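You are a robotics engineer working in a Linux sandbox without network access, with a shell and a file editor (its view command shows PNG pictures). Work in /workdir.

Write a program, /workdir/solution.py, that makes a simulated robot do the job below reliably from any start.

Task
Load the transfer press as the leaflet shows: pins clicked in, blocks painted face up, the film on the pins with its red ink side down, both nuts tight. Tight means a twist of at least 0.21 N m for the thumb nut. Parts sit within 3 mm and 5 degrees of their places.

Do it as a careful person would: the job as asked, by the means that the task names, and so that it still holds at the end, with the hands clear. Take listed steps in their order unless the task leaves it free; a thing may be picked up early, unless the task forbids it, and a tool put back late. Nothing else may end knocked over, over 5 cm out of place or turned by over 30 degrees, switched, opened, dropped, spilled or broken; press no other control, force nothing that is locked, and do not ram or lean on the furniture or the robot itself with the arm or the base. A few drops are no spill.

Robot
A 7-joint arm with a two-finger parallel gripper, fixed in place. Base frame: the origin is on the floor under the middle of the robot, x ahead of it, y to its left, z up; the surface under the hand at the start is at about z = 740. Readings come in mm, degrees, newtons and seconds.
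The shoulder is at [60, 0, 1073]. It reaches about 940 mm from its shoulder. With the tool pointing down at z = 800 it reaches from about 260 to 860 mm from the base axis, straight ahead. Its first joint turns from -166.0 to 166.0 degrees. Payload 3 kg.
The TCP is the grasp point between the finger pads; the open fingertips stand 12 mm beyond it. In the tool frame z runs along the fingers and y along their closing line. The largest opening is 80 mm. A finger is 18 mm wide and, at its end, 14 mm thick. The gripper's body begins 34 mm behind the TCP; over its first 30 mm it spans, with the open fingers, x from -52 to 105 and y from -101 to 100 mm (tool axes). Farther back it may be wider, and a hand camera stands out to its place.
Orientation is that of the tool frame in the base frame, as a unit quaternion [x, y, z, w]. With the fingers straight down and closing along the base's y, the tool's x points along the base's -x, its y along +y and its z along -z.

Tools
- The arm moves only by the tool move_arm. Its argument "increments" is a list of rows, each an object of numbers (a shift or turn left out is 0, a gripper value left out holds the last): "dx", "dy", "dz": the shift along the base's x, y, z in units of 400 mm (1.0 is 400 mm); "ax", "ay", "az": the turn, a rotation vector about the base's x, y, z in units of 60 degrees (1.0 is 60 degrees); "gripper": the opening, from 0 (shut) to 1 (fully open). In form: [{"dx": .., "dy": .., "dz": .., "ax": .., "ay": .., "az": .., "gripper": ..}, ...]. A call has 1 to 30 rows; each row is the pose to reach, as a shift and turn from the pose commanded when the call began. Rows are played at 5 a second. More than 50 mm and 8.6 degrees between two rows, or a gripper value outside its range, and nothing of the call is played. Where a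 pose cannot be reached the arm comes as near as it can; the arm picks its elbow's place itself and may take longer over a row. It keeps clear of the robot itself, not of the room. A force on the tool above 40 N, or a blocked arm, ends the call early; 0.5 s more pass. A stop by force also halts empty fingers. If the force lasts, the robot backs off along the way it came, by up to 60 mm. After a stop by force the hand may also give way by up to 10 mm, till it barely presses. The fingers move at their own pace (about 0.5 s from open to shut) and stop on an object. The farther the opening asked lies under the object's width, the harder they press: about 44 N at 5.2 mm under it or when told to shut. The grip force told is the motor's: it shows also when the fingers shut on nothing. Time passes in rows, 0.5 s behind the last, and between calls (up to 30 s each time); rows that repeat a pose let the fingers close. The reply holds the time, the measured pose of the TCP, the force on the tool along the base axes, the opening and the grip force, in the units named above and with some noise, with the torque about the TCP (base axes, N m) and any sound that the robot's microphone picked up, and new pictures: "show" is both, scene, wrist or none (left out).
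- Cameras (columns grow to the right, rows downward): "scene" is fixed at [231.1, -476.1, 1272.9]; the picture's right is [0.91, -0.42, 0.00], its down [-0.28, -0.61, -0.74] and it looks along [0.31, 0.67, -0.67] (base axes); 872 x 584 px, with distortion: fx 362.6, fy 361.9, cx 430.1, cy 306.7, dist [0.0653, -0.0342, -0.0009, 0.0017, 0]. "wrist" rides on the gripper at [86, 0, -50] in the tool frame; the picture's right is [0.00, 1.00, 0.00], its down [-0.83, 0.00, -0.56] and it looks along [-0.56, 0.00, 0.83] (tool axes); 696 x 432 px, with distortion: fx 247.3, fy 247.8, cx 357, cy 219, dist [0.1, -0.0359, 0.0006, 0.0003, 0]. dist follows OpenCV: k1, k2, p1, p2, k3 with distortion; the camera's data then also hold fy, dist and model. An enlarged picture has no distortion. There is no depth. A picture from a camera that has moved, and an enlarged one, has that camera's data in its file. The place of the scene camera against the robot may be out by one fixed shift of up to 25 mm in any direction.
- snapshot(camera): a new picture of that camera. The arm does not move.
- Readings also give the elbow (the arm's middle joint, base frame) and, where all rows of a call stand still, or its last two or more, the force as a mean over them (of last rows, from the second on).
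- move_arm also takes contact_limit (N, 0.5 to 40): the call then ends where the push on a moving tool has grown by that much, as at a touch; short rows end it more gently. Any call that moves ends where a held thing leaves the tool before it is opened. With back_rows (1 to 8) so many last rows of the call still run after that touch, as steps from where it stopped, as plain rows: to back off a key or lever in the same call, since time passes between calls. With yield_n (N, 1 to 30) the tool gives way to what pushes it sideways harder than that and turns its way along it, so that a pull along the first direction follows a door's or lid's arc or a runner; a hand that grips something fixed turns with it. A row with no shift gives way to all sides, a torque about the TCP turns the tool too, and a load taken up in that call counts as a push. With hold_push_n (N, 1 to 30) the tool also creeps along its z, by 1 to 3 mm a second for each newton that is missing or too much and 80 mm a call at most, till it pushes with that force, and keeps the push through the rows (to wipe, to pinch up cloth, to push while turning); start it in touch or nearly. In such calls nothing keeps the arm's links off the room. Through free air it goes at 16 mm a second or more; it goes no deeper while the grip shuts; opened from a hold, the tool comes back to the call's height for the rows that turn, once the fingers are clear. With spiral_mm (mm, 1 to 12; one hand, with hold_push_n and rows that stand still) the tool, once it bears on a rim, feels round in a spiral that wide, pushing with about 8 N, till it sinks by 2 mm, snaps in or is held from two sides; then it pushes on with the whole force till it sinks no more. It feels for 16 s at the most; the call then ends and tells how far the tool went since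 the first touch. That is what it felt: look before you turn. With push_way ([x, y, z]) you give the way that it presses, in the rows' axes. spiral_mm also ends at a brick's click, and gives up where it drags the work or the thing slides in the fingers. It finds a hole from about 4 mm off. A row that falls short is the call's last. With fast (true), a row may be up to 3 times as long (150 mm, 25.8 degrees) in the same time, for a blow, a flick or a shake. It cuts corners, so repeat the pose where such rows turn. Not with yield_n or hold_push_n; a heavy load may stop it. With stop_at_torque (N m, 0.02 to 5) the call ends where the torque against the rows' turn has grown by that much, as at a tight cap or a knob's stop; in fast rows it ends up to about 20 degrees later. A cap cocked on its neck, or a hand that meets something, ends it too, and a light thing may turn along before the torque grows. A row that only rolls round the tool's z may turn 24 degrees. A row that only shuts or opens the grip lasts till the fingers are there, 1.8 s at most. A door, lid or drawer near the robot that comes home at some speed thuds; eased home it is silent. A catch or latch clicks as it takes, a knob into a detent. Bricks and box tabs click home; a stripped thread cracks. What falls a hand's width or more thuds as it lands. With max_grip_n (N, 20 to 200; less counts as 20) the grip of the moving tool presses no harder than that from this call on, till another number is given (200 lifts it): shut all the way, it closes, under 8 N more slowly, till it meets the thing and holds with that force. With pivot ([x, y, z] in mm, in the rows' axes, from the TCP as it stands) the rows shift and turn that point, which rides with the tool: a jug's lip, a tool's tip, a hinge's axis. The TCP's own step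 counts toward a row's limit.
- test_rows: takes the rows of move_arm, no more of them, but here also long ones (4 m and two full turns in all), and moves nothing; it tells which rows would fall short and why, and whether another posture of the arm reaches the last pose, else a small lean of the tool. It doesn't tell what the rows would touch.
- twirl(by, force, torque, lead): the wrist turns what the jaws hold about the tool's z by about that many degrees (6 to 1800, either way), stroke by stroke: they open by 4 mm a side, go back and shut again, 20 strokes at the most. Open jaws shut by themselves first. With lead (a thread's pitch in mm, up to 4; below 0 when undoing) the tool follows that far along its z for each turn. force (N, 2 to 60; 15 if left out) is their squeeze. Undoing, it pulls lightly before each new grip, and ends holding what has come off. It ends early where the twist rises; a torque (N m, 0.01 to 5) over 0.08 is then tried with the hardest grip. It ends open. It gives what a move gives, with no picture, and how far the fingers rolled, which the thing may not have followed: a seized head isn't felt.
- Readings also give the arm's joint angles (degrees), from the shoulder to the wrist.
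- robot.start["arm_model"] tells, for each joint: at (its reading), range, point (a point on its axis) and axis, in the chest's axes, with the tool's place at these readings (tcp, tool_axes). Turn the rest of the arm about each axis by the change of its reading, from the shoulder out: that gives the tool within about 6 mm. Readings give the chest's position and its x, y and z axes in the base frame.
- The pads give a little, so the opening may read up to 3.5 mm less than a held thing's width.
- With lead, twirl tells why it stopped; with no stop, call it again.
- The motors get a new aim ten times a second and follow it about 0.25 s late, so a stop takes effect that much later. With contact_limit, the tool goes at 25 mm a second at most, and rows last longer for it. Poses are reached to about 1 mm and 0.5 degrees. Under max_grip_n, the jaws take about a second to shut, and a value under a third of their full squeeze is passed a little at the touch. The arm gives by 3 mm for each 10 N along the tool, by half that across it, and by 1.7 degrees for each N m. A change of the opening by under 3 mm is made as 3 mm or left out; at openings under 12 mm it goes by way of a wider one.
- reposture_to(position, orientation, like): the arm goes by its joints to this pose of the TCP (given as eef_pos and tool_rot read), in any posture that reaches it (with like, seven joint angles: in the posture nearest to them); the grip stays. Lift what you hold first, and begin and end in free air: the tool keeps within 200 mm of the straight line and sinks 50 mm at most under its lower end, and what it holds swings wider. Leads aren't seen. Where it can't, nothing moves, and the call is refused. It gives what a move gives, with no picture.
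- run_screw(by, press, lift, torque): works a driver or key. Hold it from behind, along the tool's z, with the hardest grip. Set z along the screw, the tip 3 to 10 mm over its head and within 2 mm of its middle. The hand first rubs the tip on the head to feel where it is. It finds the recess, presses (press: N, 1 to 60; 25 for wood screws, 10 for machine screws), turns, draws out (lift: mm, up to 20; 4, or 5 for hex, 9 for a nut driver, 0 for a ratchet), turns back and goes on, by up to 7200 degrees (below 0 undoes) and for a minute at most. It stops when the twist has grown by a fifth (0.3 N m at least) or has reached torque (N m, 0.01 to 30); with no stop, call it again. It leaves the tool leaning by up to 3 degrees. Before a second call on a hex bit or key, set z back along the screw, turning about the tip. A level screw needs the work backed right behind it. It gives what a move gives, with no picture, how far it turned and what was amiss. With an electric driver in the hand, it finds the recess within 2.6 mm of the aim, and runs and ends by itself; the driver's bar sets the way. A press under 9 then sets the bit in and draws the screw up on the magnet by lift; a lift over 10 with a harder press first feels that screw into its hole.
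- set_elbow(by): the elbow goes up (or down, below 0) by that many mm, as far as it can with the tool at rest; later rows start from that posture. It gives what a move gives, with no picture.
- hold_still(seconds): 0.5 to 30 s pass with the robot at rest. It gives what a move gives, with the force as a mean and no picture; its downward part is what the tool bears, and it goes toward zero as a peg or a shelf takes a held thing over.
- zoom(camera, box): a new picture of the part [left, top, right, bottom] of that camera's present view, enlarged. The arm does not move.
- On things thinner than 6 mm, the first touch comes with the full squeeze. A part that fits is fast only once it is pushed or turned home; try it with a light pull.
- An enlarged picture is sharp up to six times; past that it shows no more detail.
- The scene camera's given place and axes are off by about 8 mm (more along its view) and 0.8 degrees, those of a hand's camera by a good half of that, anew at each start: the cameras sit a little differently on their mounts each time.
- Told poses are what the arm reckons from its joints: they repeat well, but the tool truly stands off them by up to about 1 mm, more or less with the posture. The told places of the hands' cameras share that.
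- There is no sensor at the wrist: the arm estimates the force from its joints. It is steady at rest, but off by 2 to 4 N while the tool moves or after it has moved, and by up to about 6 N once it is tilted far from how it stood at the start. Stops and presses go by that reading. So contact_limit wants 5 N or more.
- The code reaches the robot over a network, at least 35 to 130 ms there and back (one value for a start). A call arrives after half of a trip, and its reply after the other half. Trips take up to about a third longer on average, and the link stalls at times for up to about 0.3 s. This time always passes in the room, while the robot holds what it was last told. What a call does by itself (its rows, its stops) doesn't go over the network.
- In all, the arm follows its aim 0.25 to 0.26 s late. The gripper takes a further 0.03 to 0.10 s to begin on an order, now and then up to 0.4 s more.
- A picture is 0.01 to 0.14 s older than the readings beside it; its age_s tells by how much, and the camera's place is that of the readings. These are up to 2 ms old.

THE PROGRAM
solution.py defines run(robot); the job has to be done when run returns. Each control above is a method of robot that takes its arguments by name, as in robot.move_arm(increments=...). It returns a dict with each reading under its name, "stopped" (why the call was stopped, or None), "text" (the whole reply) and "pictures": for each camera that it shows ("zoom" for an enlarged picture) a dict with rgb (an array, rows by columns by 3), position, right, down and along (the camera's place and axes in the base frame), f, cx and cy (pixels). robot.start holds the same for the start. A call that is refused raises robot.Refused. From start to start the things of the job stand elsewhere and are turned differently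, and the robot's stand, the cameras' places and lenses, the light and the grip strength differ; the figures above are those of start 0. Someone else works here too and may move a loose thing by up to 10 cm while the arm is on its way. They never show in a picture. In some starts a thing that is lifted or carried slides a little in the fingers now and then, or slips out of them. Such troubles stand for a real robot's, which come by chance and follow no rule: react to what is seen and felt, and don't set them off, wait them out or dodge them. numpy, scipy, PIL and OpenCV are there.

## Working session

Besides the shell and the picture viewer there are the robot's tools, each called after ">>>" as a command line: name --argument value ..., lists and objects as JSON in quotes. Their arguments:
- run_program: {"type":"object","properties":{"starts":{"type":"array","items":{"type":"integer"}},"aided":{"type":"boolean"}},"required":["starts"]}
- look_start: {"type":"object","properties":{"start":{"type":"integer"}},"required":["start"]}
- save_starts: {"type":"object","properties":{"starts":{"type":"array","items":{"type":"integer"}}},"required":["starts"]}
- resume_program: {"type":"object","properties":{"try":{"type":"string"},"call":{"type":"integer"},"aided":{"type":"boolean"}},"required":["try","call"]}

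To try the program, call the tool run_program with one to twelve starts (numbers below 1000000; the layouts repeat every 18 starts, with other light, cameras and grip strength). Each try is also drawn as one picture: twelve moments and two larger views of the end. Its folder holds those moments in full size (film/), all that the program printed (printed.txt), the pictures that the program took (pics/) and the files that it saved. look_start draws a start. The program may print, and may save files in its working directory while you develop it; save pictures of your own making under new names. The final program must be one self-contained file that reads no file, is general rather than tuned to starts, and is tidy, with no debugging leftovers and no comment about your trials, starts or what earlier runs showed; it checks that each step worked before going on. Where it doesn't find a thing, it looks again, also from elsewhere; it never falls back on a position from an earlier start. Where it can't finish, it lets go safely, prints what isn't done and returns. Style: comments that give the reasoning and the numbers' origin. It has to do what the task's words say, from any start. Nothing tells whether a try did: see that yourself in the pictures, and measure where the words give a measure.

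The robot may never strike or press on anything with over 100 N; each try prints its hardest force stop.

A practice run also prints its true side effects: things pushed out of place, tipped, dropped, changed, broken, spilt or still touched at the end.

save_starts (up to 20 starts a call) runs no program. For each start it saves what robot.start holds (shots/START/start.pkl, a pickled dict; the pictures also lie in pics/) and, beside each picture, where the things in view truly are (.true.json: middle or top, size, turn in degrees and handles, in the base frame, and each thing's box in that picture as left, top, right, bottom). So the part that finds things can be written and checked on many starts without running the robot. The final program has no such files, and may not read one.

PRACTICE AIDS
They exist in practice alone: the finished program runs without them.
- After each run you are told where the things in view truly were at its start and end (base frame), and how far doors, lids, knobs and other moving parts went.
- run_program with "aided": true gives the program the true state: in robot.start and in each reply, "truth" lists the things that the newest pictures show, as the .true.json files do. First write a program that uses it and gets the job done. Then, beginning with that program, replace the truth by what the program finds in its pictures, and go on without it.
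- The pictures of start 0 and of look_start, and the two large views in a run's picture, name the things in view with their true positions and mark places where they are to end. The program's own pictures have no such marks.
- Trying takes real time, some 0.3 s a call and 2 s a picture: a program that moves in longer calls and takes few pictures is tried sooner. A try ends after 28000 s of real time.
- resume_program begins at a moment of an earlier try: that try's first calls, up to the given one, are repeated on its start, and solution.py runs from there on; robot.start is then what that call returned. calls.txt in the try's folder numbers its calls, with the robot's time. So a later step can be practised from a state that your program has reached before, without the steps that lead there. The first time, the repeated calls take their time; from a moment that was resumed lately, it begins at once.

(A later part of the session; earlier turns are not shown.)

```bash
cd /workdir; cat src/40_arm.py src/90_job.py
```

```text
# ---------------------------------------------------------------------------------------------
# The arm.
# ---------------------------------------------------------------------------------------------

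class Trouble(Exception):
    """A step did not go as it should; it may be tried again."""


class Kinematics:
    """The arm's joints, for telling beforehand what it reaches and where its wrist will be."""

    # The robot's own column and the plate that it stands on (base frame).
    BODY = Solids([rod(95, (BENCH_Z, 1130), 60), box((-190, 180), (-130, 225), (690, BENCH_Z))])

    def __init__(self, start):
        model = start["arm_model"]
        chest = np.array(start["chest position"])
        self.at, self.range = np.array(model["at"]), np.array(model["range"])
        self.points, self.axes = np.array(model["point"]) + chest, unit(model["axis"])
        self.tool = pose(np.array(model["tool_axes"]).T, model["tcp"] + chest)

    def forward(self, joints):
        """The tool's pose, and a point on each joint's axis with that axis."""
        t, points, axes = np.eye(4), np.empty((7, 3)), np.empty((7, 3))
        for i, change in enumerate(np.radians(joints - self.at)):
            points[i], axes[i] = t[:3, :3] @ self.points[i] + t[:3, 3], t[:3, :3] @ self.axes[i]
            rot = cv2.Rodrigues(change * self.axes[i])[0]
            t = t @ pose(rot, self.points[i] - rot @ self.points[i])
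        return t @ self.tool, points, axes

    def solve(self, target, joints):
        """Damped least squares from the given joints, 6 degrees inside the limits; or None."""
        low, high = self.range[:, 0] + 6, self.range[:, 1] - 6
        joints = np.clip(joints, low, high)
        for k in range(40):
            tool, points, axes = self.forward(joints)
            # 300 mm weigh as much as one radian.
            miss = np.r_[(target[:3, 3] - tool[:3, 3]) / 300,
                         Rotation.from_matrix(target[:3, :3] @ tool[:3, :3].T).as_rotvec()]
            if np.abs(miss).max() < 2e-3 and k > 2:
                return joints
            slopes = np.vstack([np.cross(axes, tool[:3, 3] - points).T / 300, axes.T])
            miss *= min(1, 0.5 / np.linalg.norm(miss))
            # The spare freedom keeps the elbow up and the joints off their limits.
            wish = np.clip(low + 20 - joints, 0, None) - np.clip(joints - high + 20, 0, None)
            wish[2] -= 0.5 * joints[2]
            wish = np.radians(wish) * 0.3 * (k < 20)
            for _ in range(2):
                move = wish + slopes.T @ np.linalg.solve(slopes @ slopes.T + 1e-3 * np.eye(6), miss - slopes @ wish)
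                stuck = ((joints <= low) & (move < 0)) | ((joints >= high) & (move > 0))
                if not stuck.any():
                    break
                slopes, wish = slopes * ~stuck, wish * ~stuck
            joints = np.clip(joints + np.degrees(move), low, high)
        return None

    def may_reach(self, target):
        """A quick test: the last joint's housing, 210 mm behind the TCP, is within 800 mm."""
        return np.linalg.norm(target[:3, 3] - 210 * target[:3, 2] - self.points[0]) < 800

    def swivel(self, target):
        return heading(target[:3, 3] - 210 * target[:3, 2] - self.points[0])

    def roll(self, target):
        """About where the last joint stands at a pose; it grows as the hand turns clockwise."""
        roll = self.swivel(target) - heading((swing(target[:3, 2], -Z) @ target)[:3, 0]) + 180
        middle = self.range[6].mean()
        return (roll - middle + 180) % 360 - 180 + middle

    def natural(self, target):
        """Joints for a pose in the plain elbow-up posture; or None."""
        if not self.may_reach(target):
            return None
        joints = self.solve(target, np.array([self.swivel(target), 15, 0, 110, 0, 55, self.roll(target)]))
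        return None if joints is None or abs(joints[0] - self.swivel(target)) > 45 else joints

    def links(self, joints):
        """The wrist's housing and the forearm."""
        _, points, axes = self.forward(joints)
        forearm = unit(points[3] - points[4])
        return Solids([(shift(*points[4]) @ swing(Z, axes[5]), (55, 55, 85), True),
                       (shift(*points[4] + 190 * forearm) @ swing(Z, forearm), (75, 75, 150), True)])

    def ease(self, joints):
        """Degrees from the nearest joint limit."""
        return min((joints - self.range[:, 0]).min(), (self.range[:, 1] - joints).min())


class Arm:
    """Moves and pictures. Rows are laid out from the measured pose, so errors never add up."""

    def __init__(self, robot):
        self.robot = robot
        self.kinematics = Kinematics(robot.start)
        self.correction = np.eye(4)
        self.note(robot.start)

    def note(self, reply):
        self.tool = pose(Rotation.from_quat(reply["tool_rot"]).as_matrix(), reply["eef_pos"])
        self.joints = np.array(reply["joint angles"])
        self.width, self.force = reply["width"], np.array(reply["force"])
        return reply

    def rows(self, poses, opening=None):
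        rows = []
        for t in poses:
            spin = Rotation.from_matrix(t[:3, :3] @ self.tool[:3, :3].T).as_rotvec(degrees=True)
            values = np.r_[(t[:3, 3] - self.tool[:3, 3]) / 400, spin / 60]
            rows.append(dict(zip(("dx", "dy", "dz", "ax", "ay", "az"), values.tolist())))
            if opening is not None:
                rows[-1]["gripper"] = float(np.clip(opening / 80, 0, 1))
        return rows

    def follow(self, waypoints, mm=40, degrees=7.5, opening=None, **options):
        """Go through the waypoints in rows of at most that size. Returns the last reply."""
        poses = cut([self.tool, *waypoints], mm, degrees)
        while poses:
            # A call holds 30 rows, and its turn has to stay under half a circle.
            count = min(30, int(170 / degrees))
            poses[:1] = cut([self.tool, poses[0]], 48, 8.3)
            part, poses = poses[:count], poses[count:]
            reply = self.note(self.robot.move_arm(increments=self.rows(part, opening), **options))
            if reply["stopped"]:
                break
        return reply

    def go(self, waypoints, **options):
        """A move through free air: any stop, or falling short, is trouble."""
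        reply = self.follow(waypoints, **options)
        # Rows count from the commanded pose, which after a push lies deeper than the hand was.
        if not reply["stopped"] and 3 < distance(self.tool, waypoints[-1]) < 20:
            reply = self.follow(waypoints[-1:], mm=10)
        miss = untwist(inv(self.tool) @ waypoints[-1])
        if reply["stopped"] or np.linalg.norm(miss[:3]) > 5 or np.linalg.norm(miss[3:]) > 3:
            raise Trouble(f"a move ended early ({reply['stopped'] or 'out of reach'})")

    def push(self, force, rows=6, **options):
        """Bear straight down with that force for so many rows."""
        return self.note(self.robot.move_arm(increments=self.rows([self.tool] * rows), hold_push_n=force,
                                             push_way=[0, 0, -1], **options))

    def relieve(self):
        """Stop bearing down, or the hand would jump ahead when the fingers open."""
        for _ in range(3):
            if self.force[2] < 3.5:
                break
            # The arm gives by about 0.4 mm for each newton.
            self.follow([shift(z=0.35 * self.force[2]) @ self.tool] * 2, mm=5)

    def settle(self, target):
        """Come to a pose more exactly than the 1 mm and 0.5 degrees of a single move."""
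        for _ in range(4):
            miss = untwist(inv(self.tool) @ target)
            if np.linalg.norm(miss[:3]) < 0.3 and np.linalg.norm(miss[3:]) < 0.15:
                break
            self.go([target, target], mm=15, degrees=4)

    def spin(self, by, point, fast=False):
        """Turn the hand clockwise, as seen from above, about the plumb line through a point."""
        count = int(np.ceil(abs(by) / (23 if fast else 8)))
        rows = [dict(az=-by * (i + 1) / count / 60) for i in range(count)]
        pivot = [*(point - self.tool[:3, 3])[:2].tolist(), 0]
        return self.note(self.robot.move_arm(increments=rows, pivot=pivot, fast=fast))

    def twist(self, readings):
        """The twist against a clockwise turn, as a mean at rest: one reading scatters by 0.07 N m."""
        return np.mean([self.note(self.robot.hold_still(seconds=0.5))["ft_torque"][2] for _ in range(readings)])

    def grip(self, opening, **options):
        return self.note(self.robot.move_arm(increments=self.rows([self.tool] * 2, opening), **options))

    def view(self, picture):
        tool = View(picture).told @ inv(MOUNT)
        view = View(picture, self.correction, (fingers(self.width + 1) + fingers(self.width - 1)).moved(tool))
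        view.tool = tool
        return view

    def snapshot(self):
        return self.view(self.robot.snapshot(camera="wrist")["pictures"]["wrist"])

    def zoom(self, points):
        """An enlarged picture that takes in the given points, as far as the camera sees them."""
        # A picture is older than the readings, so the arm has to have come to rest.
        self.note(self.robot.hold_still(seconds=0.5))
        lens = View(self.robot.start["pictures"]["wrist"])
        lens.camera = self.tool @ MOUNT @ self.correction
        return self.view(self.robot.zoom(camera="wrist", box=lens.frame_round(points))["pictures"]["zoom"])


# ---------------------------------------------------------------------------------------------
# The steps of the leaflet.
# ---------------------------------------------------------------------------------------------

BLOCK_TOP = BED + 18                         # the pins' shoulders end at the same height
FILM_TOP = BLOCK_TOP + 2
PLATEN_TOP = FILM_TOP + 17.5
COLLAR_TOP = PLATEN_TOP + 10
NUT_FIRST = STUD_TOP + 4.7                   # a nut's middle where its thread meets the stud's
NUT_LAST = COLLAR_TOP + 8.2                  # and where it meets the collar
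PITCH = 1.25
TIGHT = 0.21                                 # N m
FIRM = 0.38                                  # over TIGHT by three times the error of a measured twist
NUTS = ("first nut", "second nut")
# Where each part's origin belongs in the press frame; the first of a pair goes to the left.
SEATS = {"first pin": (*PIN_HOLES[0], BED + 9), "second pin": (*PIN_HOLES[1], BED + 9),
         **{name: (x, POCKET_Y, BED + 9) for name, x in POCKET_X.items()},
         "film": (0, PIN_HOLES[0][1] - FILM_HOLE_Y, FILM_TOP - 1), "platen": (0, POCKET_Y, FILM_TOP + 21),
         "first collar": (*STUDS[0], PLATEN_TOP + 5), "second collar": (*STUDS[1], PLATEN_TOP + 5),
         "first nut": (*STUDS[0], NUT_FIRST), "second nut": (*STUDS[1], NUT_FIRST)}


class Loader(Handler):
    def __init__(self, robot):
        super().__init__(robot)
        self.twists = dict.fromkeys(NUTS, 0.0)       # the most that each nut has been measured to bear

    def seat(self, name):
        return self.press @ shift(*SEATS[name])

    def goals(self, name):
        """The poses in which a part fits its seat: round ones at any turn, collars either way up."""
        step, flips = 6 if PARTS[name] in SMALL else 180, (0, 180) if PARTS[name] is COLLAR else (0,)
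        return [(0, self.seat(name) @ turn(Z, yaw) @ turn(Y, flip)) for yaw in range(0, 360, step) for flip in flips]

    def fit_in(self, plan, height, marks, home):
        """Lower the held part into its seat from `height`, till home(tool) says that it is in."""
        for _ in range(3):
            tool = self.bring_over(plan, height, [marks])
            if home(tool):
                return plan.goal
            self.arm.relieve()
            self.arm.go([shift(z=tool[2, 3] + height - self.arm.tool[2, 3]) @ self.arm.tool], mm=5)
        raise Trouble(f"the {self.held.name} does not go into its place")

    def sinks(self, tool):
        """Lower a part that fits loosely; where it catches on an edge, feel round for the way in."""
        arm = self.arm
        left = self.lower(tool, 3, 6, 1.5)
        dbg("left", left)
        # A part that catches stands 3.7 mm or more too high.
        if left > 2.5:
            show(self, "spiral", arm.push(9, spiral_mm=3))
            arm.relieve()
            left = self.lower(shift(z=tool[2, 3] - arm.tool[2, 3]) @ arm.tool, 3, 6, 1.5)
            dbg("left", left)
        return left < 2.5

    def clicks(self, tool):
        """Push a pin home. Its catch bears 5 to 8 mm above the seat; higher up, it stands on the rim."""
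        left = self.lower(tool, 2, 6, 1)
        dbg("left", left)
        for force in (16, 20, 26):
            reply = self.arm.push(force, **(dict(spiral_mm=3) if left > 9 else {}))
            self.feel()
            left = self.arm.tool[2, 3] - tool[2, 3]
            show(self, "push", reply); dbg("left", left)
            if any(sound in reply["text"].partition("heard")[2] for sound in ("snap", "click")):
                return True
        return False

    def load_pin(self, name):
        hole = SEATS[name][:2]
        plan = self.fetch(name, lambda: self.goals(name))
        # The hole is close to the gap behind the press, so the pin is turned upright over a pocket and comes in low.
        tool = shift(z=24) @ plan.goal @ inv(self.held.hold)
        for x in (hole[0], hole[0] / 2, 0):
            way = [shift(*self.press[:3, :2] @ (x - hole[0], POCKET_Y - hole[1])) @ tool, tool]
            if (self.clearance(way, self.body(self.arm.width), self.obstacles()) > 4
                    and self.posture(way[0], self.obstacles()) is not None):
                dbg("via", x)
                self.travel(way[0])
                self.arm.go(way[1:], mm=15)
                break
        self.let_go(self.fit_in(plan, 16, patch(self.press @ shift(*hole, BED), 26), self.clicks))

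    def load_block(self, name):
        plan = self.fetch(name, lambda: self.goals(name))
        self.let_go(self.fit_in(plan, 20, patch(plan.goal, 36, 48, -4), self.sinks))

    def load_film(self, name):
        for other, (shape, at) in list(self.things.items()):
            if shape in SMALL and shape.solids.moved(at).gaps(UNDER_TAB.moved(self.press)).min() < 0:
                self.put_down(self.fetch(other, lambda: self.parks(other)))
        if name in self.things and distance(self.things[name][1], self.seat("film")) > 45 or not self.film_on_press():
            self.lay_film()
        self.centre_film()

    def lay_film(self):
        """The hand cannot lie level this low. So it hooks the raised film over the pins' tips and
        opens, and the film swings down on the lower finger."""
        arm, hinge = self.arm, shift(0, PIN_HOLES[0][1], BLOCK_TOP + 8)
        plan = self.fetch("film", lambda: [(angle, self.press @ hinge @ turn(X, -angle) @ shift(y=-FILM_HOLE_Y))
                                           for angle in (18, 24, 30, 36)])
        dbg("film plan", rel(self, plan.goal), rel(self, plan.goal @ inv(plan.grip.hold)))
        tool = self.bring_over(plan, 25)
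        arm.settle(shift(z=8) @ tool)
        dbg("left", self.lower(tool, 0, 6, 1))
        self.held, self.things["film"] = None, (FILM, self.seat("film"))
        for opening in (14, 24, 36, 48, 60, 70, 80):
            arm.grip(opening)
        arm.go([arm.tool @ shift(z=-40)], mm=5)

    def film_on_press(self):
        """Whether the film lies about in its place, flat or with its back on the pins' tips; if so, its pose is noted."""
        view = self.review()
        guesses = [self.seat("film") @ about((0, -30, 0), turn(X, tip)) @ turn(Z, yaw) for tip in (0, 6) for yaw in range(-25, 26, 2)]
        rough = [at for _, at in search([view], FILM, guesses, 35, 1.0, 4)]
        seen, score = best_fit([view], FILM, rough, (3, 3, 2, 2, 2, 2), 3, self.obstacles(without=["film"]))
        dbg("film on press", score, untwist(inv(self.seat("film")) @ seen)); keep(view, [(FILM, seen)])
        if score > LIKELY:
            self.things["film"] = (FILM, green_up([view], seen))
        return score > LIKELY and tilt(self.things["film"][1]) < 15

    def centre_film(self):
        """Slide the film under two fingertips till it is down on both pins and midway in its play."""
        for strokes in range(5):
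            if not self.film_on_press():
                break
            off = inv(self.seat("film")) @ self.things["film"][1]
            # Where it rests on a pin's tip, it is tilted by 5 degrees and its middle is 3 mm up.
            if tilt(off) < 2 and off[2, 3] < 2 and np.linalg.norm(off[:2, 3]) < (2 if strokes else 1.2):
                return
            # The fingertips end over the outer blocks, well in front of the pins.
            end = self.seat("film") @ shift(0, -20, 1 + 1.4) @ hand_down(90, 10) @ shift(z=-TIP)
            flat = self.seat("film") @ shift(*off[:2, 3]) @ turn(Z, heading(off[:3, 0]))
            self.stroke(flat @ inv(self.seat("film")) @ end, end, 80)
        raise Trouble("the film does not come to lie on the pins")

    def load_platen(self, name):
        plan = self.fetch(name, lambda: self.goals(name))
        self.let_go(self.fit_in(plan, STUD_TOP - FILM_TOP + 8, patch(plan.goal, 131, 16, 10), self.sinks))

    def stud_marks(self, name):
        return patch(self.press @ shift(*SEATS[name][:2], STUD_TOP - 8), 26)

    def load_collar(self, name):
        plan = self.fetch(name, lambda: self.goals(name))
        self.let_go(self.fit_in(plan, STUD_TOP - PLATEN_TOP + 8, self.stud_marks(name), self.sinks))

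    def load_nut(self, name):
        """Set a nut on its stud, boss down, and give it a first turn so that the thread holds it."""
        plan = self.fetch(name, lambda: self.goals(name))
        nut = self.fit_in(plan, 12, self.stud_marks(name), self.sinks)
        nut = shift(*(self.arm.tool @ self.held.hold)[:3, 3] - nut[:3, 3]) @ nut
        by = min(120, self.room_to_turn(self.arm.tool, nut, self.obstacles()))
        if by:
            show(self, "first turn %d" % by, self.arm.spin(by, nut[:3, 3]))
        self.let_go(nut)

    def room_to_turn(self, tool, nut, obstacles):
        """How many degrees the hand can turn a nut clockwise from a pose."""
        kinematics = self.arm.kinematics
        # It stops 25 degrees short of the last joint's limit; 240 degrees fill one call.
        most = min(kinematics.range[6, 1] - 25 - kinematics.roll(tool), 240)
        by = 0
        while by + 12 <= most and self.strain(about(nut[:3, 3], turn(Z, -by - 12)) @ tool, 42, obstacles) < np.inf:
            by += 12
        return by

    def stance(self, name):
        """The grip on a nut that allows the longest stroke, and that stroke. At a stud beyond the
        upright hand's reach, the hand leans and makes shorter strokes."""
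        nut, others, kinematics = self.things[name][1], self.obstacles(without=[name]), self.arm.kinematics
        best = (None, 0)
        for lean in LEANS[:7]:
            for yaw in range(0, 360, 12):
                # The fingertips end just above the collar.
                grip = next(level_grips(nut, nut[:3, 3], 31.2, [yaw], (0,), nut[2, 3] - 6.6, [lean]))
                if (kinematics.range[6, 0] + 22 < kinematics.roll(grip.tool) < kinematics.range[6, 1] - 25 - best[1]
                        and self.strain(grip.tool, grip.opening, others) < np.inf):
                    best = max(best, (grip, self.room_to_turn(grip.tool, nut, others)), key=lambda b: b[1])
            if best[1] >= 96:
                break
        if not best[1]:
            raise Trouble(f"the hand cannot turn the {name}")
        return best

    def approach_nut(self, name):
        """Bring the open fingers round a nut. Returns the grip and the longest stroke."""
        self.review()
        grip, stroke = self.stance(name)
        dbg("stance", name, rel(self, grip.tool), stroke)
        self.travel(shift(z=30) @ grip.tool, grip.opening)
        self.see_nut(name)
        grip = grip._replace(tool=self.things[name][1] @ inv(grip.hold))
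        self.arm.go([grip.tool], mm=8)
        return grip, stroke

    def see_nut(self, name):
        """Measure a nut on its stud. Returns how far above the collar it is."""
        nut = self.things[name][1]
        view = self.arm.zoom(corners(NUT, nut, 8))
        guesses = [shift(z=z) @ nut for z in (0, -2, 2)] + [at for _, at in search([view], NUT, [nut], 6, 0.5, 1)]
        seen, score = best_fit([view], NUT, guesses, (0.5, 0.5, 2, 0, 0, 0), 1.5)
        dbg("nut", score, rel(self, seen)[:3])
        if score < 0.35:
            keep(view, [(NUT, seen)])
            raise Trouble(f"the {name} is not on its stud")
        self.things[name] = (NUT, seen)
        return seen[2, 3] - BENCH_Z - NUT_LAST

    def take_nut(self, name, grip, force):
        """Shut on a nut, and return a point on its axis. The hand follows the nut down but not
        sideways, or each small error of the camera would walk the press across the bench."""
        tool = shift(z=(self.things[name][1] @ inv(grip.hold) - grip.tool)[2, 3]) @ grip.tool
        self.arm.settle(tool)
        self.arm.grip(0, max_grip_n=force)
        return (tool @ grip.hold)[:3, 3]

    def run_down(self, name):
        """Run a nut down to just above its collar, with a light grip that slips before it does any
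        harm. Tightened while the other is still up, it would lever the platen off the film."""
        arm, (grip, stroke) = self.arm, self.approach_nut(name)
        gap = first = self.see_nut(name)
        turned = 0
        while gap > 1:
            if turned * PITCH / 360 > 1.5 * (first - gap) + 2:
                raise Trouble(f"the {name} does not run down its thread")
            # A picture after each half turn or more.
            due = min((gap - 0.6) / PITCH * 360, stroke * np.ceil(180 / stroke))
            for _ in range(count := int(np.ceil(due / stroke))):
                axis = self.take_nut(name, grip, 20)
                show(self, "stroke %d" % (due / count), arm.spin(due / count, axis))
                arm.grip(grip.opening)
                arm.spin(-due / count, axis)
            before, turned, gap = gap, turned + due, self.see_nut(name)
            # The camera tells heights to about 0.7 mm, so a nut that stays put this low is down.
            if gap < 2 and before - gap < 0.3 * due * PITCH / 360:
                break
        arm.go([shift(z=30) @ arm.tool], mm=8)

    def tighten(self, name):
        """Turn a nut with the hardest grip, step by step, till the twist is FIRM.

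        A weak gripper never gets there: from about TIGHT on, its pads ride over the rim's flutes,
        which opens them by 1 mm. Each flute still knocks the nut on a little, the more so at speed."""
        arm, (grip, stroke) = self.arm, self.approach_nut(name)
        # The reading's zero differs by 0.2 N m with the posture and with the way the hand last turned.
        for by in (-4, 4):
            arm.spin(by, self.things[name][1][:3, 3])
        zero, most, slips, turned = arm.twist(8), 0.0, 0, 0
        while most < FIRM and slips < 12 and turned < 720:
            axis = self.take_nut(name, grip, 200)
            widths = [arm.width]
            twists = []
            while most < FIRM and slips < 12 and len(widths) <= stroke // 8:
                twists.append(arm.spin(8, axis)["ft_torque"][2] - zero)
                if twists[-1] > max(most, 0.15):
                    most = max(most, arm.twist(4) - zero)
                slips += arm.width > min(widths) + 0.6
                widths.append(arm.width)
                turned += 8
            dbg("twists", zero, most, twists, "\n   widths", widths)
            arm.grip(grip.opening)
            arm.spin(-8 * (len(widths) - 1), axis)
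        for _ in range(3 if most < FIRM else 0):
            axis = self.take_nut(name, grip, 200)
            show(self, "quick", arm.spin(min(stroke, 115), axis, fast=True))
            arm.grip(grip.opening)
            arm.spin(-min(stroke, 115), axis)
        gap = self.see_nut(name)
        arm.go([shift(z=30) @ arm.tool], mm=8)
        if most < FIRM and slips < 12 or gap > 2.5:
            raise Trouble(f"the {name} does not come tight on its collar")
        self.twists[name] = max(self.twists[name], most)

    def verify(self, name):
        """See that a part that has been let go sits in its place; if in doubt, from a second side."""
        for yaw in (0, 90):
            view, (shape, at) = self.review(yaw), self.things[name]
            guesses = [shift(x, y) @ at for x, y in ((0, 0), (2, 0), (-2, 0), (0, 2), (0, -2))]
            seen, score = best_fit([view], shape, guesses, (2, 2, 0.5, 0, 0, 1), 2, self.obstacles(without=[name]))
            dbg("verify", name, score, (inv(self.press) @ seen - inv(self.press) @ at)[:3, 3], untwist(seen @ inv(at))[5])
            keep(view, [(shape, seen)])
            if score > 0.3 and distance(seen, at) < 3.5:
                self.stations["press"] = view
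                return
        self.placed.remove(name)
        raise Trouble(f"the {name} does not sit in its place")

    def is_home(self, name):
        """Whether an earlier try has left a pin or nut fast in its seat, where it must not be pulled at."""
        if PARTS[name] not in (PIN, NUT) or name in self.things and distance(self.things[name][1], self.seat(name)) > 20:
            return False
        self.examine(name)
        off = inv(self.seat(name)) @ self.things[name][1]
        if tilt(off) > 10 or np.linalg.norm(off[:2, 3]) > 4 or off[2, 3] > 2:
            return False
        self.things[name] = (PARTS[name], self.seat(name) @ shift(z=off[2, 3]))
        return True

    def load(self, name):
        if not self.is_home(name):
            {PIN: self.load_pin, BLOCK: self.load_block, FILM: self.load_film, PLATEN: self.load_platen,
             COLLAR: self.load_collar, NUT: self.load_nut}[PARTS[name]](name)
        self.placed.add(name)
        self.verify(name)

    def recover(self):
        """After trouble: get clear, and put back what is still in the hand."""
        arm = self.arm
        arm.relieve()
        with contextlib.suppress(Lost):
            self.feel()
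        if not self.held and arm.width < 75:
            arm.grip(arm.width + 4)
        arm.follow([shift(z=30) @ arm.tool], mm=8, contact_limit=15)
        if self.held:
            self.put_down(self.taken)

    def persist(self, step, name):
        """Do a step. After trouble start it afresh, but not over and over where it ends the same way."""
        troubles = []
        while True:
            try:
                if troubles:
                    self.recover()
                    self.review()
                return step(name)
            except Trouble as trouble:
                print(f"Trouble with the {name}: {trouble}.")
                dbg("TROUBLE", name, str(trouble))
                troubles.append(str(trouble))
                if len(troubles) > 12 or troubles.count(str(trouble)) > (6 if isinstance(trouble, Lost) else 2):
                    raise

    def withdraw(self):
        """Leave the hand empty, well above the press."""
        with contextlib.suppress(Trouble):
            self.recover()
        self.arm.follow([shift(z=max(0, BENCH_Z + 260 - self.arm.tool[2, 3])) @ self.arm.tool], mm=15, contact_limit=20)


def run(robot):
    loader = Loader(robot)
    steps = [(f"load the {name}", loader.load, name) for name in PARTS]
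    steps += [(f"run down the {name}", loader.run_down, name) for name in NUTS]
    # Twice in turn, as each nut changes the load on the other.
    steps += [(f"tighten the {name}", loader.tighten, name) for name in NUTS * 2]
    try:
        loader.find_press()
        loader.survey()
        loader.note_press()
        while steps:
            loader.persist(*steps[0][1:])
            steps.pop(0)
        print("The press is loaded.")
        for name, most in loader.twists.items():
            print(f"The {name} bore a twist of {most:.2f} N m, so it is {'' if most >= TIGHT else 'not surely '}tight.")
    except (Trouble, robot.Refused) as trouble:
        print(f"Stopped: {trouble}. Not done: {', '.join(dict.fromkeys(step[0] for step in steps))}.")
    if loader.press is not None:
        loader.withdraw()
```

```bash
cd /workdir; for d in runs/040_start*; do echo "== $d"; grep -nE 'STOP|quick|TROUBLE' $d/dbg.txt | sed 's/  */ /g' | cut -c1-210; done
```

```text
== runs/040_start85
156:STOP call 317 move_arm stopped in row 6: it sank and bears again, or is held from two sides; tcp [247.8 623.6 800.5] J [ 90. 42. -18. 102. 19. 39. 62.] F [ 0.5 -1.2 0.1]
290:STOP call 554 move_arm stopped in row 6: it sank and bears again, or is held from two sides; tcp [436.9 623.7 832.5] J [ 69. 48. -11. 85. 2. 44. 60.] F [0.9 0.3 2.7]
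== runs/040_start86
381: quick t1525 tcp [-120.09 -11.3 102.3 ] F [-0.4 3.2 0. ] w 31.3 g 35.6 stop | []
382: quick t1536 tcp [-120.99 -10. 101.7 ] F [-2.4 -1.9 1.4] w 31.2 g 35.0 stop | []
383: quick t1548 tcp [-120.49 -11.2 101.8 ] F [-5. -3.2 -0.7] w 31.0 g 34.3 stop | []
413: quick t1904 tcp [-120.89 -11.88 101.2 ] F [0.4 0.2 0.3] w 31.2 g 35.2 stop | []
414: quick t1916 tcp [-121.19 -12.08 99.9 ] F [-2.1 -1.6 0.7] w 31.0 g 35.3 stop | []
415: quick t1927 tcp [-120.57 -13.17 100.5 ] F [-4.7 -3.6 0.5] w 31.0 g 34.7 stop | []
432: quick t2104 tcp [119.73 -11.64 103.5 ] F [ 1.6 -7.3 4.8] w 30.8 g 32.3 stop | []
433:STOP call 1567 move_arm stopped in row 2: the force on the tool passed its limit at 40 N (the tcp [435.4 720.9 844. ] J [ 56. 65. 9. 52. -1. 57. -46.] F [-1.8 -2.9 1.8]
434: quick t2114 tcp [115.61 -10.5 104. ] F [-1.8 -2.9 1.8] w 31.3 g 34.9 stop stopped in row 2: the force on the tool passed its limit at | ['stops so far: 1, the hardest at 40 N']
435:STOP call 1575 move_arm stopped in row 3: the force on the tool passed its limit at 40 N (the tcp [435.2 721.8 843.5] J [ 58. 64. 6. 53. 1. 56. -42.] F [1.3 2. 0.7]
436: quick t2124 tcp [115.4 -9.6 103.5] F [1.3 2. 0.7] w 31.2 g 35.3 stop stopped in row 3: the force on the tool passed its limit at | ['stops so far: 2, the hardest at 40 N']
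== runs/040_start87
140:STOP call 273 move_arm stopped in row 5: the held thing left the tool; the commanded pose is tcp [566.9 172.5 822.4] J [ 14. 23. 5. 130. -4. 27. -93.] F [-1.2 -0.7 0.1]
141:TROUBLE white block a move ended early (stopped in row 5: the held thing left the tool; the commanded pose is now the measured one)
145:TROUBLE white block the white block slipped out of the fingers
272:STOP call 510 move_arm stopped in row 6: it sank and bears again, or is held from two sides; tcp [476.4 405.3 832.5] J [ 70. 30. -26. 120. 25. 35. 72.] F [-0.6 -1.3 1.3]
== runs/040_start88
381: quick t1586 tcp [-117.41 -11.59 101.1 ] F [-1.2 -2.3 1.8] w 30.7 g 41.3 stop | []
382: quick t1597 tcp [-116.71 -12.16 101.9 ] F [-4.1 -4.7 0.1] w 30.6 g 41.0 stop | []
383: quick t1609 tcp [-111.07 -15.02 100.4 ] F [ -1.1 -16.1 1.2] w 30.4 g 40.8 stop | []
396: quick t1858 tcp [120.36 -13.22 103. ] F [ 1.2 0.5 -0.2] w 30.8 g 41.1 stop | []
397:STOP call 1246 move_arm stopped in row 5: the force on the tool passed its limit at 40 N (the tcp [499.9 375.9 843.9] J [ 39. 25. 2. 121. -0. 34. -79.] F [ 2.7 -1.7 0.5]
398: quick t1869 tcp [119.73 -14.28 103.9 ] F [ 2.7 -1.7 0.5] w 31.2 g 40.9 stop stopped in row 5: the force on the tool passed its limit at | ['stops so far: 1, the hardest at 40 N']
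399: quick t1883 tcp [118.37 -11.67 103. ] F [7.5 0.4 0.4] w 31.3 g 41.3 stop | ['stops so far: 1, the hardest at 40 N']
410: quick t2024 tcp [-117.06 -11.57 101. ] F [-1.3 1.2 0.6] w 31.3 g 40.6 stop | ['stops so far: 1, the hardest at 40 N']
411: quick t2036 tcp [-118.47 -11.61 101.7 ] F [ 0. -0.3 1.4] w 31.3 g 41.2 stop | ['stops so far: 1, the hardest at 40 N']
412: quick t2047 tcp [-117.47 -12. 101. ] F [-1.9 -3.5 0.6] w 31.3 g 40.7 stop | ['stops so far: 1, the hardest at 40 N']
== runs/040_start89
103:STOP call 211 move_arm stopped in row 6: it sank and bears again, or is held from two sides; tcp [524.3 284.6 802.6] J [ 18. 27. 13. 138. 10. -4. -26.] F [2.9 1.5 1.1]
291:STOP call 558 move_arm stopped in row 6: it sank and bears again, or is held from two sides; tcp [524.7 215.8 833.2] J [ 37. 19. -11. 135. 8. 27. 64.] F [ 1.1 1.5 -2.8]
434:STOP call 1038 move_arm stopped in row 5: the force on the tool passed its limit at 40 N (the tcp [440.1 297.7 843. ] J [ 18. 15. 19. 140. -11. 26. -78.] F [2.6 2.6 0.9]
435: quick t1751 tcp [-117.25 -12.11 103. ] F [2.6 2.6 0.9] w 31.1 g 32.8 stop stopped in row 5: the force on the tool passed its limit at | ['stops so far: 1, the hardest at 40 N']
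436: quick t1764 tcp [-117.89 -12.33 101.5 ] F [ 0.4 -0.1 -1.6] w 31.4 g 34.4 stop | ['stops so far: 1, the hardest at 40 N']
437: quick t1776 tcp [-118.03 -12.61 102.8 ] F [-4.2 0.6 0.5] w 31.1 g 34.3 stop | ['stops so far: 1, the hardest at 40 N']
458: quick t2053 tcp [-117.59 -13.09 100.4 ] F [-0.3 2.9 0.4] w 31.4 g 33.4 stop | ['stops so far: 1, the hardest at 40 N']
459: quick t2064 tcp [-117.45 -13.23 100. ] F [-4.4 -0.3 -0.5] w 31.4 g 33.8 stop | ['stops so far: 1, the hardest at 40 N']
460: quick t2076 tcp [-117.09 -14.29 101. ] F [-8. 2.1 -1.7] w 31.1 g 33.0 stop | ['stops so far: 1, the hardest at 40 N']
472: quick t2241 tcp [118.8 -11.74 101.7 ] F [ 0. 2. -0.4] w 30.7 g 33.4 stop | ['stops so far: 1, the hardest at 40 N']
473: quick t2248 tcp [118.79 -10.89 102.1 ] F [ 5. -1.1 -0.9] w 30.7 g 34.7 stop | ['stops so far: 1, the hardest at 40 N']
474: quick t2260 tcp [118.72 -10.39 103. ] F [ 9.8 -1.5 0.7] w 30.7 g 34.0 stop | ['stops so far: 1, the hardest at 40 N']
== runs/040_start90
173:STOP call 342 move_arm stopped in row 6: it sank and bears again, or is held from two sides; tcp [560.9 250.4 806. ] J [ 42. 29. -15. 124. 14. 29. 62.] F [0.3 0. 0.1]
== runs/040_start91
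221:STOP call 413 move_arm stopped in row 6: it sank and bears again, or is held from two sides; tcp [200.3 573.3 831.4] J [ 79. 28. -3. 118. 4. 34. 73.] F [-1.6 -0.6 1.4]
345: quick t1388 tcp [-117.01 -12.77 102.7 ] F [-3.1 -2.3 0.7] w 30.8 g 29.7 stop | []
346: quick t1400 tcp [-117.2 -13.27 101.9 ] F [-4.5 -3.2 -0.2] w 31.2 g 30.0 stop | []
347: quick t1412 tcp [-117.61 -13.18 101.1 ] F [-3.4 1.3 -0.4] w 31.5 g 30.0 stop | []
359: quick t1562 tcp [120.71 -10.13 102.9 ] F [ 0.2 -0.4 0. ] w 31.0 g 30.2 stop | []
360: quick t1574 tcp [120.91 -10.53 102.8 ] F [ 2.5 -0.6 0.7] w 30.8 g 30.4 stop | []
361: quick t1586 tcp [120.2 -8.03 104.1 ] F [9.4 7.2 0.9] w 29.9 g 29.8 stop | []
370: quick t1701 tcp [-119.3 -10.28 101.4 ] F [-3.2 -0.4 0. ] w 31.5 g 30.1 stop | []
371: quick t1713 tcp [-119.39 -10.48 103.1 ] F [-3.9 -0.7 0.6] w 31.5 g 29.8 stop | []
372: quick t1724 tcp [-119.54 -11.99 100.8 ] F [-7.1 -5.3 -0.1] w 31.7 g 29.8 stop | []
381: quick t1842 tcp [118.76 -11.74 102.7 ] F [0.2 2.4 0.6] w 31.2 g 29.7 stop | []
382: quick t1853 tcp [118.32 -8.26 101.6 ] F [8.6 8.6 0.7] w 31.2 g 29.7 stop | []
383:STOP call 1287 move_arm stopped in row 5: the held thing left the tool; the commanded pose is tcp [427.4 568.9 843.5] J [ 70. 40. -14. 97. 13. 45. -40.] F [-0.6 1.1 0. ]
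384: quick t1866 tcp [110.9 -5.46 103.5 ] F [-0.6 1.1 0. ] w 0.0 g 22.2 stop stopped in row 5: the held thing left the tool; the commande | []
385:STOP call 1289 move_arm stopped in row 15: the force on the tool passed its limit at 40 N (the tcp [419.6 555.3 843.4] J [ 52. 37. 6. 101. -6. 43. -130.] F [-4.6 -2.4 0.9]
388:TROUBLE second nut the second nut is not on its stud
397: quick t2020 tcp [118.57 -12.09 102.9 ] F [3.9 0.8 0.1] w 31.5 g 29.7 stop | ['stops so far: 1, the hardest at 40 N']
398: quick t2032 tcp [118.22 -9.11 103.6 ] F [ 5.8 3.9 -0.1] w 31.5 g 29.6 stop | ['stops so far: 1, the hardest at 40 N']
399: quick t2044 tcp [118.24 -10.61 101.8 ] F [ 8.4 3.1 -0.7] w 31.7 g 29.8 stop | ['stops so far: 1, the hardest at 40 N']
== runs/040_start92
219:TROUBLE blue block the blue block does not go into its place
288:STOP call 543 move_arm stopped in row 6: it sank and bears again, or is held from two sides; tcp [667.3 214.3 836.3] J [ 43. 36. -19. 110. -59. 37. -57.] F [ 0.8 -1.1 0.8]
311:STOP call 576 move_arm stopped in row 6: it sank and bears again, or is held from two sides; tcp [582.8 298.6 831.9] J [ 55. 33. -26. 115. 23. 37. 60.] F [ 0.7 -0.9 0.3]
354:STOP call 652 move_arm stopped in row 6: it sank and bears again, or is held from two sides; tcp [750.9 130.4 831.9] J [ 24. 45. -15. 91. 13. 45. 49.] F [ 0.2 -0.8 2.1]
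372:STOP call 676 move_arm stopped in row 4: the held thing left the tool; the commanded pose is tcp [534.2 495.4 837.2] J [ 28. 43. 22. 94. -20. 47. -62.] F [0.6 0. 0. ]
373:TROUBLE first nut a move ended early (stopped in row 4: the held thing left the tool; the commanded pose is now the measured one)
521: quick t2192 tcp [-122.11 -9.78 103.1 ] F [-1.1 -0.7 0.2] w 31.0 g 40.6 stop | []
522:STOP call 1263 move_arm stopped in row 5: the force on the tool passed its limit at 40 N (the tcp [582.3 298.5 843.1] J [ 33. 28. -4. 116. 3. 36. -73.] F [ 3.9 -0.6 -0.2]
523: quick t2204 tcp [-121.55 -10.63 103.1 ] F [ 3.9 -0.6 -0.2] w 31.2 g 41.1 stop stopped in row 5: the force on the tool passed its limit at | ['stops so far: 1, the hardest at 40 N']
524: quick t2218 tcp [-121.97 -11.19 102.8 ] F [-5.7 0.5 1.2] w 31.3 g 41.5 stop | ['stops so far: 1, the hardest at 40 N']
526:TROUBLE first nut the first nut does not come tight on its collar
== runs/040_start93
139:STOP call 288 move_arm stopped in row 22: the held thing left the tool; the commanded pose is tcp [630.3 159.7 830.9] J [ 8. 27. 8. 124. 52. 19. -56.] F [0.3 0. 0.7]
140:TROUBLE second pin a move ended early (stopped in row 22: the held thing left the tool; the commanded pose is now the measured one)
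354:STOP call 690 move_arm stopped in row 6: it sank and bears again, or is held from two sides; tcp [680.8 129.9 833.5] J [ 32. 36. -21. 108. 18. 40. 44.] F [-1.5 1.4 3.6]
465:STOP call 1247 move_arm stopped in row 5: the force on the tool passed its limit at 40 N (the tcp [678.8 127.7 841.8] J [ 16. 33. -5. 108. 4. 40. -64.] F [-0.8 1. 3.5]
466: quick t1976 tcp [118.56 -13.35 101.8 ] F [-0.8 1. 3.5] w 30.9 g 42.1 stop stopped in row 5: the force on the tool passed its limit at | ['stops so far: 1, the hardest at 40 N']
467: quick t1988 tcp [118.07 -10.44 103. ] F [ 6.1 -4.2 5.2] w 31.1 g 41.7 stop | ['stops so far: 1, the hardest at 40 N']
468: quick t2000 tcp [117.5 -11.86 102.5 ] F [ 7.7 -4.2 2.8] w 31.1 g 42.3 stop | ['stops so far: 1, the hardest at 40 N']
479: quick t2160 tcp [-120.37 -10.7 101.2 ] F [-2.6 1.2 3.8] w 31.5 g 42.0 stop | ['stops so far: 1, the hardest at 40 N']
480: quick t2172 tcp [-120.24 -12.47 99.8 ] F [-7.2 -0.5 2.2] w 31.3 g 42.5 stop | ['stops so far: 1, the hardest at 40 N']
481:STOP call 1425 move_arm stopped in row 5: the force on the tool passed its limit at 40 N (the tcp [512. 295.4 841.5] J [ 25. 21. 7. 129. -4. 30. -68.] F [-2.6 2.2 3.7]
482: quick t2184 tcp [-118.25 -12.83 101.5 ] F [-2.6 2.2 3.7] w 30.9 g 42.3 stop stopped in row 5: the force on the tool passed its limit at | ['stops so far: 2, the hardest at 40 N']
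== runs/040_start94
74:STOP call 154 move_arm stopped in row 6: the force on the tool passed its limit at 40 N (the tcp [700.8 320.3 793.9] J [ 27. 46. 2. 102. 24. 9. -34.] F [-1.7 -1.5 2.1]
85:STOP call 167 move_arm stopped in row 2: the force on the tool passed its limit at 40 N (the tcp [699.8 319.4 794.3] J [ 21. 46. 9. 105. 25. 1. -38.] F [0.8 3.2 1.8]
102:TROUBLE first pin the first pin does not go into its place
332:STOP call 613 move_arm stopped in row 4: the held thing left the tool; the commanded pose is tcp [445. 455.1 788.9] J [ 43. 34. 6. 116. -8. 31. -12.] F [-0.7 0.2 0.4]
333:TROUBLE first nut a move ended early (stopped in row 4: the held thing left the tool; the commanded pose is now the measured one)
445: quick t1749 tcp [119.29 -11.55 103.2 ] F [-0.5 -0.1 -0.6] w 31.6 g 26.0 stop | ['stops so far: 2, the hardest at 40 N']
446: quick t1760 tcp [119.36 -11.05 103.3 ] F [ 2.7 -0.8 -0.4] w 31.6 g 25.8 stop | ['stops so far: 2, the hardest at 40 N']
447: quick t1772 tcp [119.07 -11.2 103.6 ] F [ 2.2 -1.8 -0.3] w 31.6 g 26.0 stop | ['stops so far: 2, the hardest at 40 N']
458: quick t1870 tcp [-119.81 -12.1 100.4 ] F [-1.9 0.5 1.2] w 31.6 g 26.2 stop | ['stops so far: 2, the hardest at 40 N']
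459: quick t1881 tcp [-119.44 -13.3 100.7 ] F [-2.8 -0.2 1. ] w 31.6 g 25.7 stop | ['stops so far: 2, the hardest at 40 N']
460: quick t1893 tcp [-119.89 -11.89 100.7 ] F [-4.8 0.7 1.7] w 31.6 g 25.5 stop | ['stops so far: 2, the hardest at 40 N']
== runs/040_start95
129:STOP call 254 move_arm stopped in row 6: it sank and bears again, or is held from two sides; tcp [546.1 265.3 801.3] J [ 11. 29. 16. 125. -18. 28. -94.] F [0.3 0.6 0.6]
275:STOP call 513 move_arm stopped in row 6: it sank and bears again, or is held from two sides; tcp [679.4 129.5 831.2] J [ 30. 35. -18. 110. 15. 36. 48.] F [-0.4 1.1 2.7]
379:STOP call 912 move_arm stopped in row 5: the force on the tool passed its limit at 40 N (the tcp [510.7 297. 842.1] J [ 31. 21. 3. 129. -2. 30. -60.] F [-0.8 0.5 -0.6]
380: quick t1493 tcp [-118.64 -13.05 102.1 ] F [-0.8 0.5 -0.6] w 30.7 g 34.5 stop stopped in row 5: the force on the tool passed its limit at | ['stops so far: 1, the hardest at 40 N']
381:STOP call 920 move_arm stopped in row 5: the force on the tool passed its limit at 40 N (the tcp [510.5 299.2 841.7] J [ 29. 21. 4. 129. -1. 30. -56.] F [-0.2 1.1 0.3]
382: quick t1506 tcp [-120.34 -11.64 101.7 ] F [-0.2 1.1 0.3] w 31.0 g 34.0 stop stopped in row 5: the force on the tool passed its limit at | ['stops so far: 2, the hardest at 40 N']
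383: quick t1519 tcp [-120.05 -13.2 101.7 ] F [-7.3 4. 0.2] w 30.7 g 33.4 stop | ['stops so far: 2, the hardest at 40 N']
394:STOP call 1108 move_arm stopped in row 5: the force on the tool passed its limit at 40 N (the tcp [675.7 129.7 842.4] J [ 14. 32. -2. 109. 2. 39. -56.] F [-1.4 1.3 1.8]
395: quick t1722 tcp [118.42 -11.92 102.4 ] F [-1.4 1.3 1.8] w 31.4 g 33.1 stop stopped in row 5: the force on the tool passed its limit at | ['stops so far: 3, the hardest at 40 N']
396: quick t1734 tcp [118.32 -10.16 103.3 ] F [ 7.4 1.2 -0.7] w 30.7 g 31.8 stop | ['stops so far: 3, the hardest at 40 N']
397:STOP call 1124 move_arm stopped in row 5: the force on the tool passed its limit at 40 N (the tcp [676.6 131.4 843.8] J [ 13. 32. -1. 109. 1. 39. -51.] F [-1.5 -0.1 1.3]
398: quick t1746 tcp [117.83 -10.09 103.8 ] F [-1.5 -0.1 1.3] w 31.4 g 33.9 stop stopped in row 5: the force on the tool passed its limit at | ['stops so far: 4, the hardest at 40 N']
407: quick t1861 tcp [-119.72 -10.84 101.4 ] F [ 1.2 1.1 -0.1] w 31.7 g 33.8 stop | ['stops so far: 4, the hardest at 40 N']
408: quick t1872 tcp [-118.91 -12.02 101.3 ] F [-4.6 -0.7 0.4] w 31.7 g 34.3 stop | ['stops so far: 4, the hardest at 40 N']
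409: quick t1885 tcp [-118.62 -12.3 100.1 ] F [-6.4 0.8 -0.1] w 31.4 g 34.1 stop | ['stops so far: 4, the hardest at 40 N']
419: quick t1990 tcp [119.33 -10.58 101.6 ] F [ 0.1 1.5 -0.4] w 31.0 g 33.6 stop | ['stops so far: 4, the hardest at 40 N']
420: quick t2001 tcp [117. -7.5 101.5] F [10. 2.5 -0.2] w 30.4 g 34.2 stop | ['stops so far: 4, the hardest at 40 N']
421: quick t2013 tcp [115.71 -7.27 102.1 ] F [10.5 -2.8 0.3] w 30.4 g 33.5 stop | ['stops so far: 4, the hardest at 40 N']
== runs/040_start96
147:STOP call 289 move_arm stopped in row 6: it sank and bears again, or is held from two sides; tcp [617.3 333.9 800.5] J [ 22. 40. 10. 103. -10. 38. -98.] F [-0.2 -0.4 2.4]
241:STOP call 454 move_arm stopped in row 6: it sank and bears again, or is held from two sides; tcp [668.1 282.6 845. ] J [ 55. 42. -32. 102. 17. 40. 63.] F [-0.5 -0.1 -3. ]
252:STOP call 468 move_arm stopped in row 6: it sank and bears again, or is held from two sides; tcp [667.9 284.4 845.1] J [ 31. 37. -5. 100. -4. 41. 74.] F [ 1.1 -0.6 -0.2]
262:STOP call 482 move_arm stopped in row 6: it sank and bears again, or is held from two sides; tcp [667.4 284.4 844.3] J [ 34. 37. -8. 102. -9. 38. 78.] F [ 1.9 -1.4 -2.5]
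266:TROUBLE platen the platen does not go into its place
287:STOP call 527 move_arm stopped in row 6: it sank and bears again, or is held from two sides; tcp [668. 284.3 834.6] J [ 35. 38. -9. 102. -9. 37. 80.] F [ 2.2 -0.8 -2.1]
310:STOP call 562 move_arm stopped in row 6: it sank and bears again, or is held from two sides; tcp [583.1 369.6 831.8] J [ 38. 34. -3. 107. 1. 38. 80.] F [3.3 0.4 3.6]
440: quick t1760 tcp [116.72 -9.02 103.2 ] F [ 8.8 -3.7 0.9] w 31.1 g 28.1 stop | []
441: quick t1772 tcp [116.8 -10.65 102.4 ] F [12.3 -5.4 1.1] w 30.7 g 28.2 stop | []
442: quick t1784 tcp [116.38 -10.94 103.1 ] F [12.4 -5.7 0.1] w 30.7 g 28.3 stop | []
451: quick t1910 tcp [-120.42 -13.63 101. ] F [ 0.2 -1.7 2.4] w 31.4 g 27.9 stop | []
452: quick t1922 tcp [-120.45 -15.11 101.1 ] F [-1.8 -1.9 1.2] w 31.4 g 28.2 stop | []
453: quick t1934 tcp [-120.68 -14.48 100.4 ] F [-5.9 -1.5 1.5] w 31.4 g 28.1 stop | []
462: quick t2053 tcp [118.22 -9.96 101.4 ] F [ 6.8 -2.6 0.6] w 31.1 g 28.1 stop | []
463: quick t2065 tcp [117.82 -10.68 100.1 ] F [ 9.7 -4.9 0.9] w 31.1 g 27.8 stop | []
464: quick t2076 tcp [115.29 -9.15 100.2 ] F [14.8 -5.6 1.3] w 29.2 g 27.7 stop | []
```

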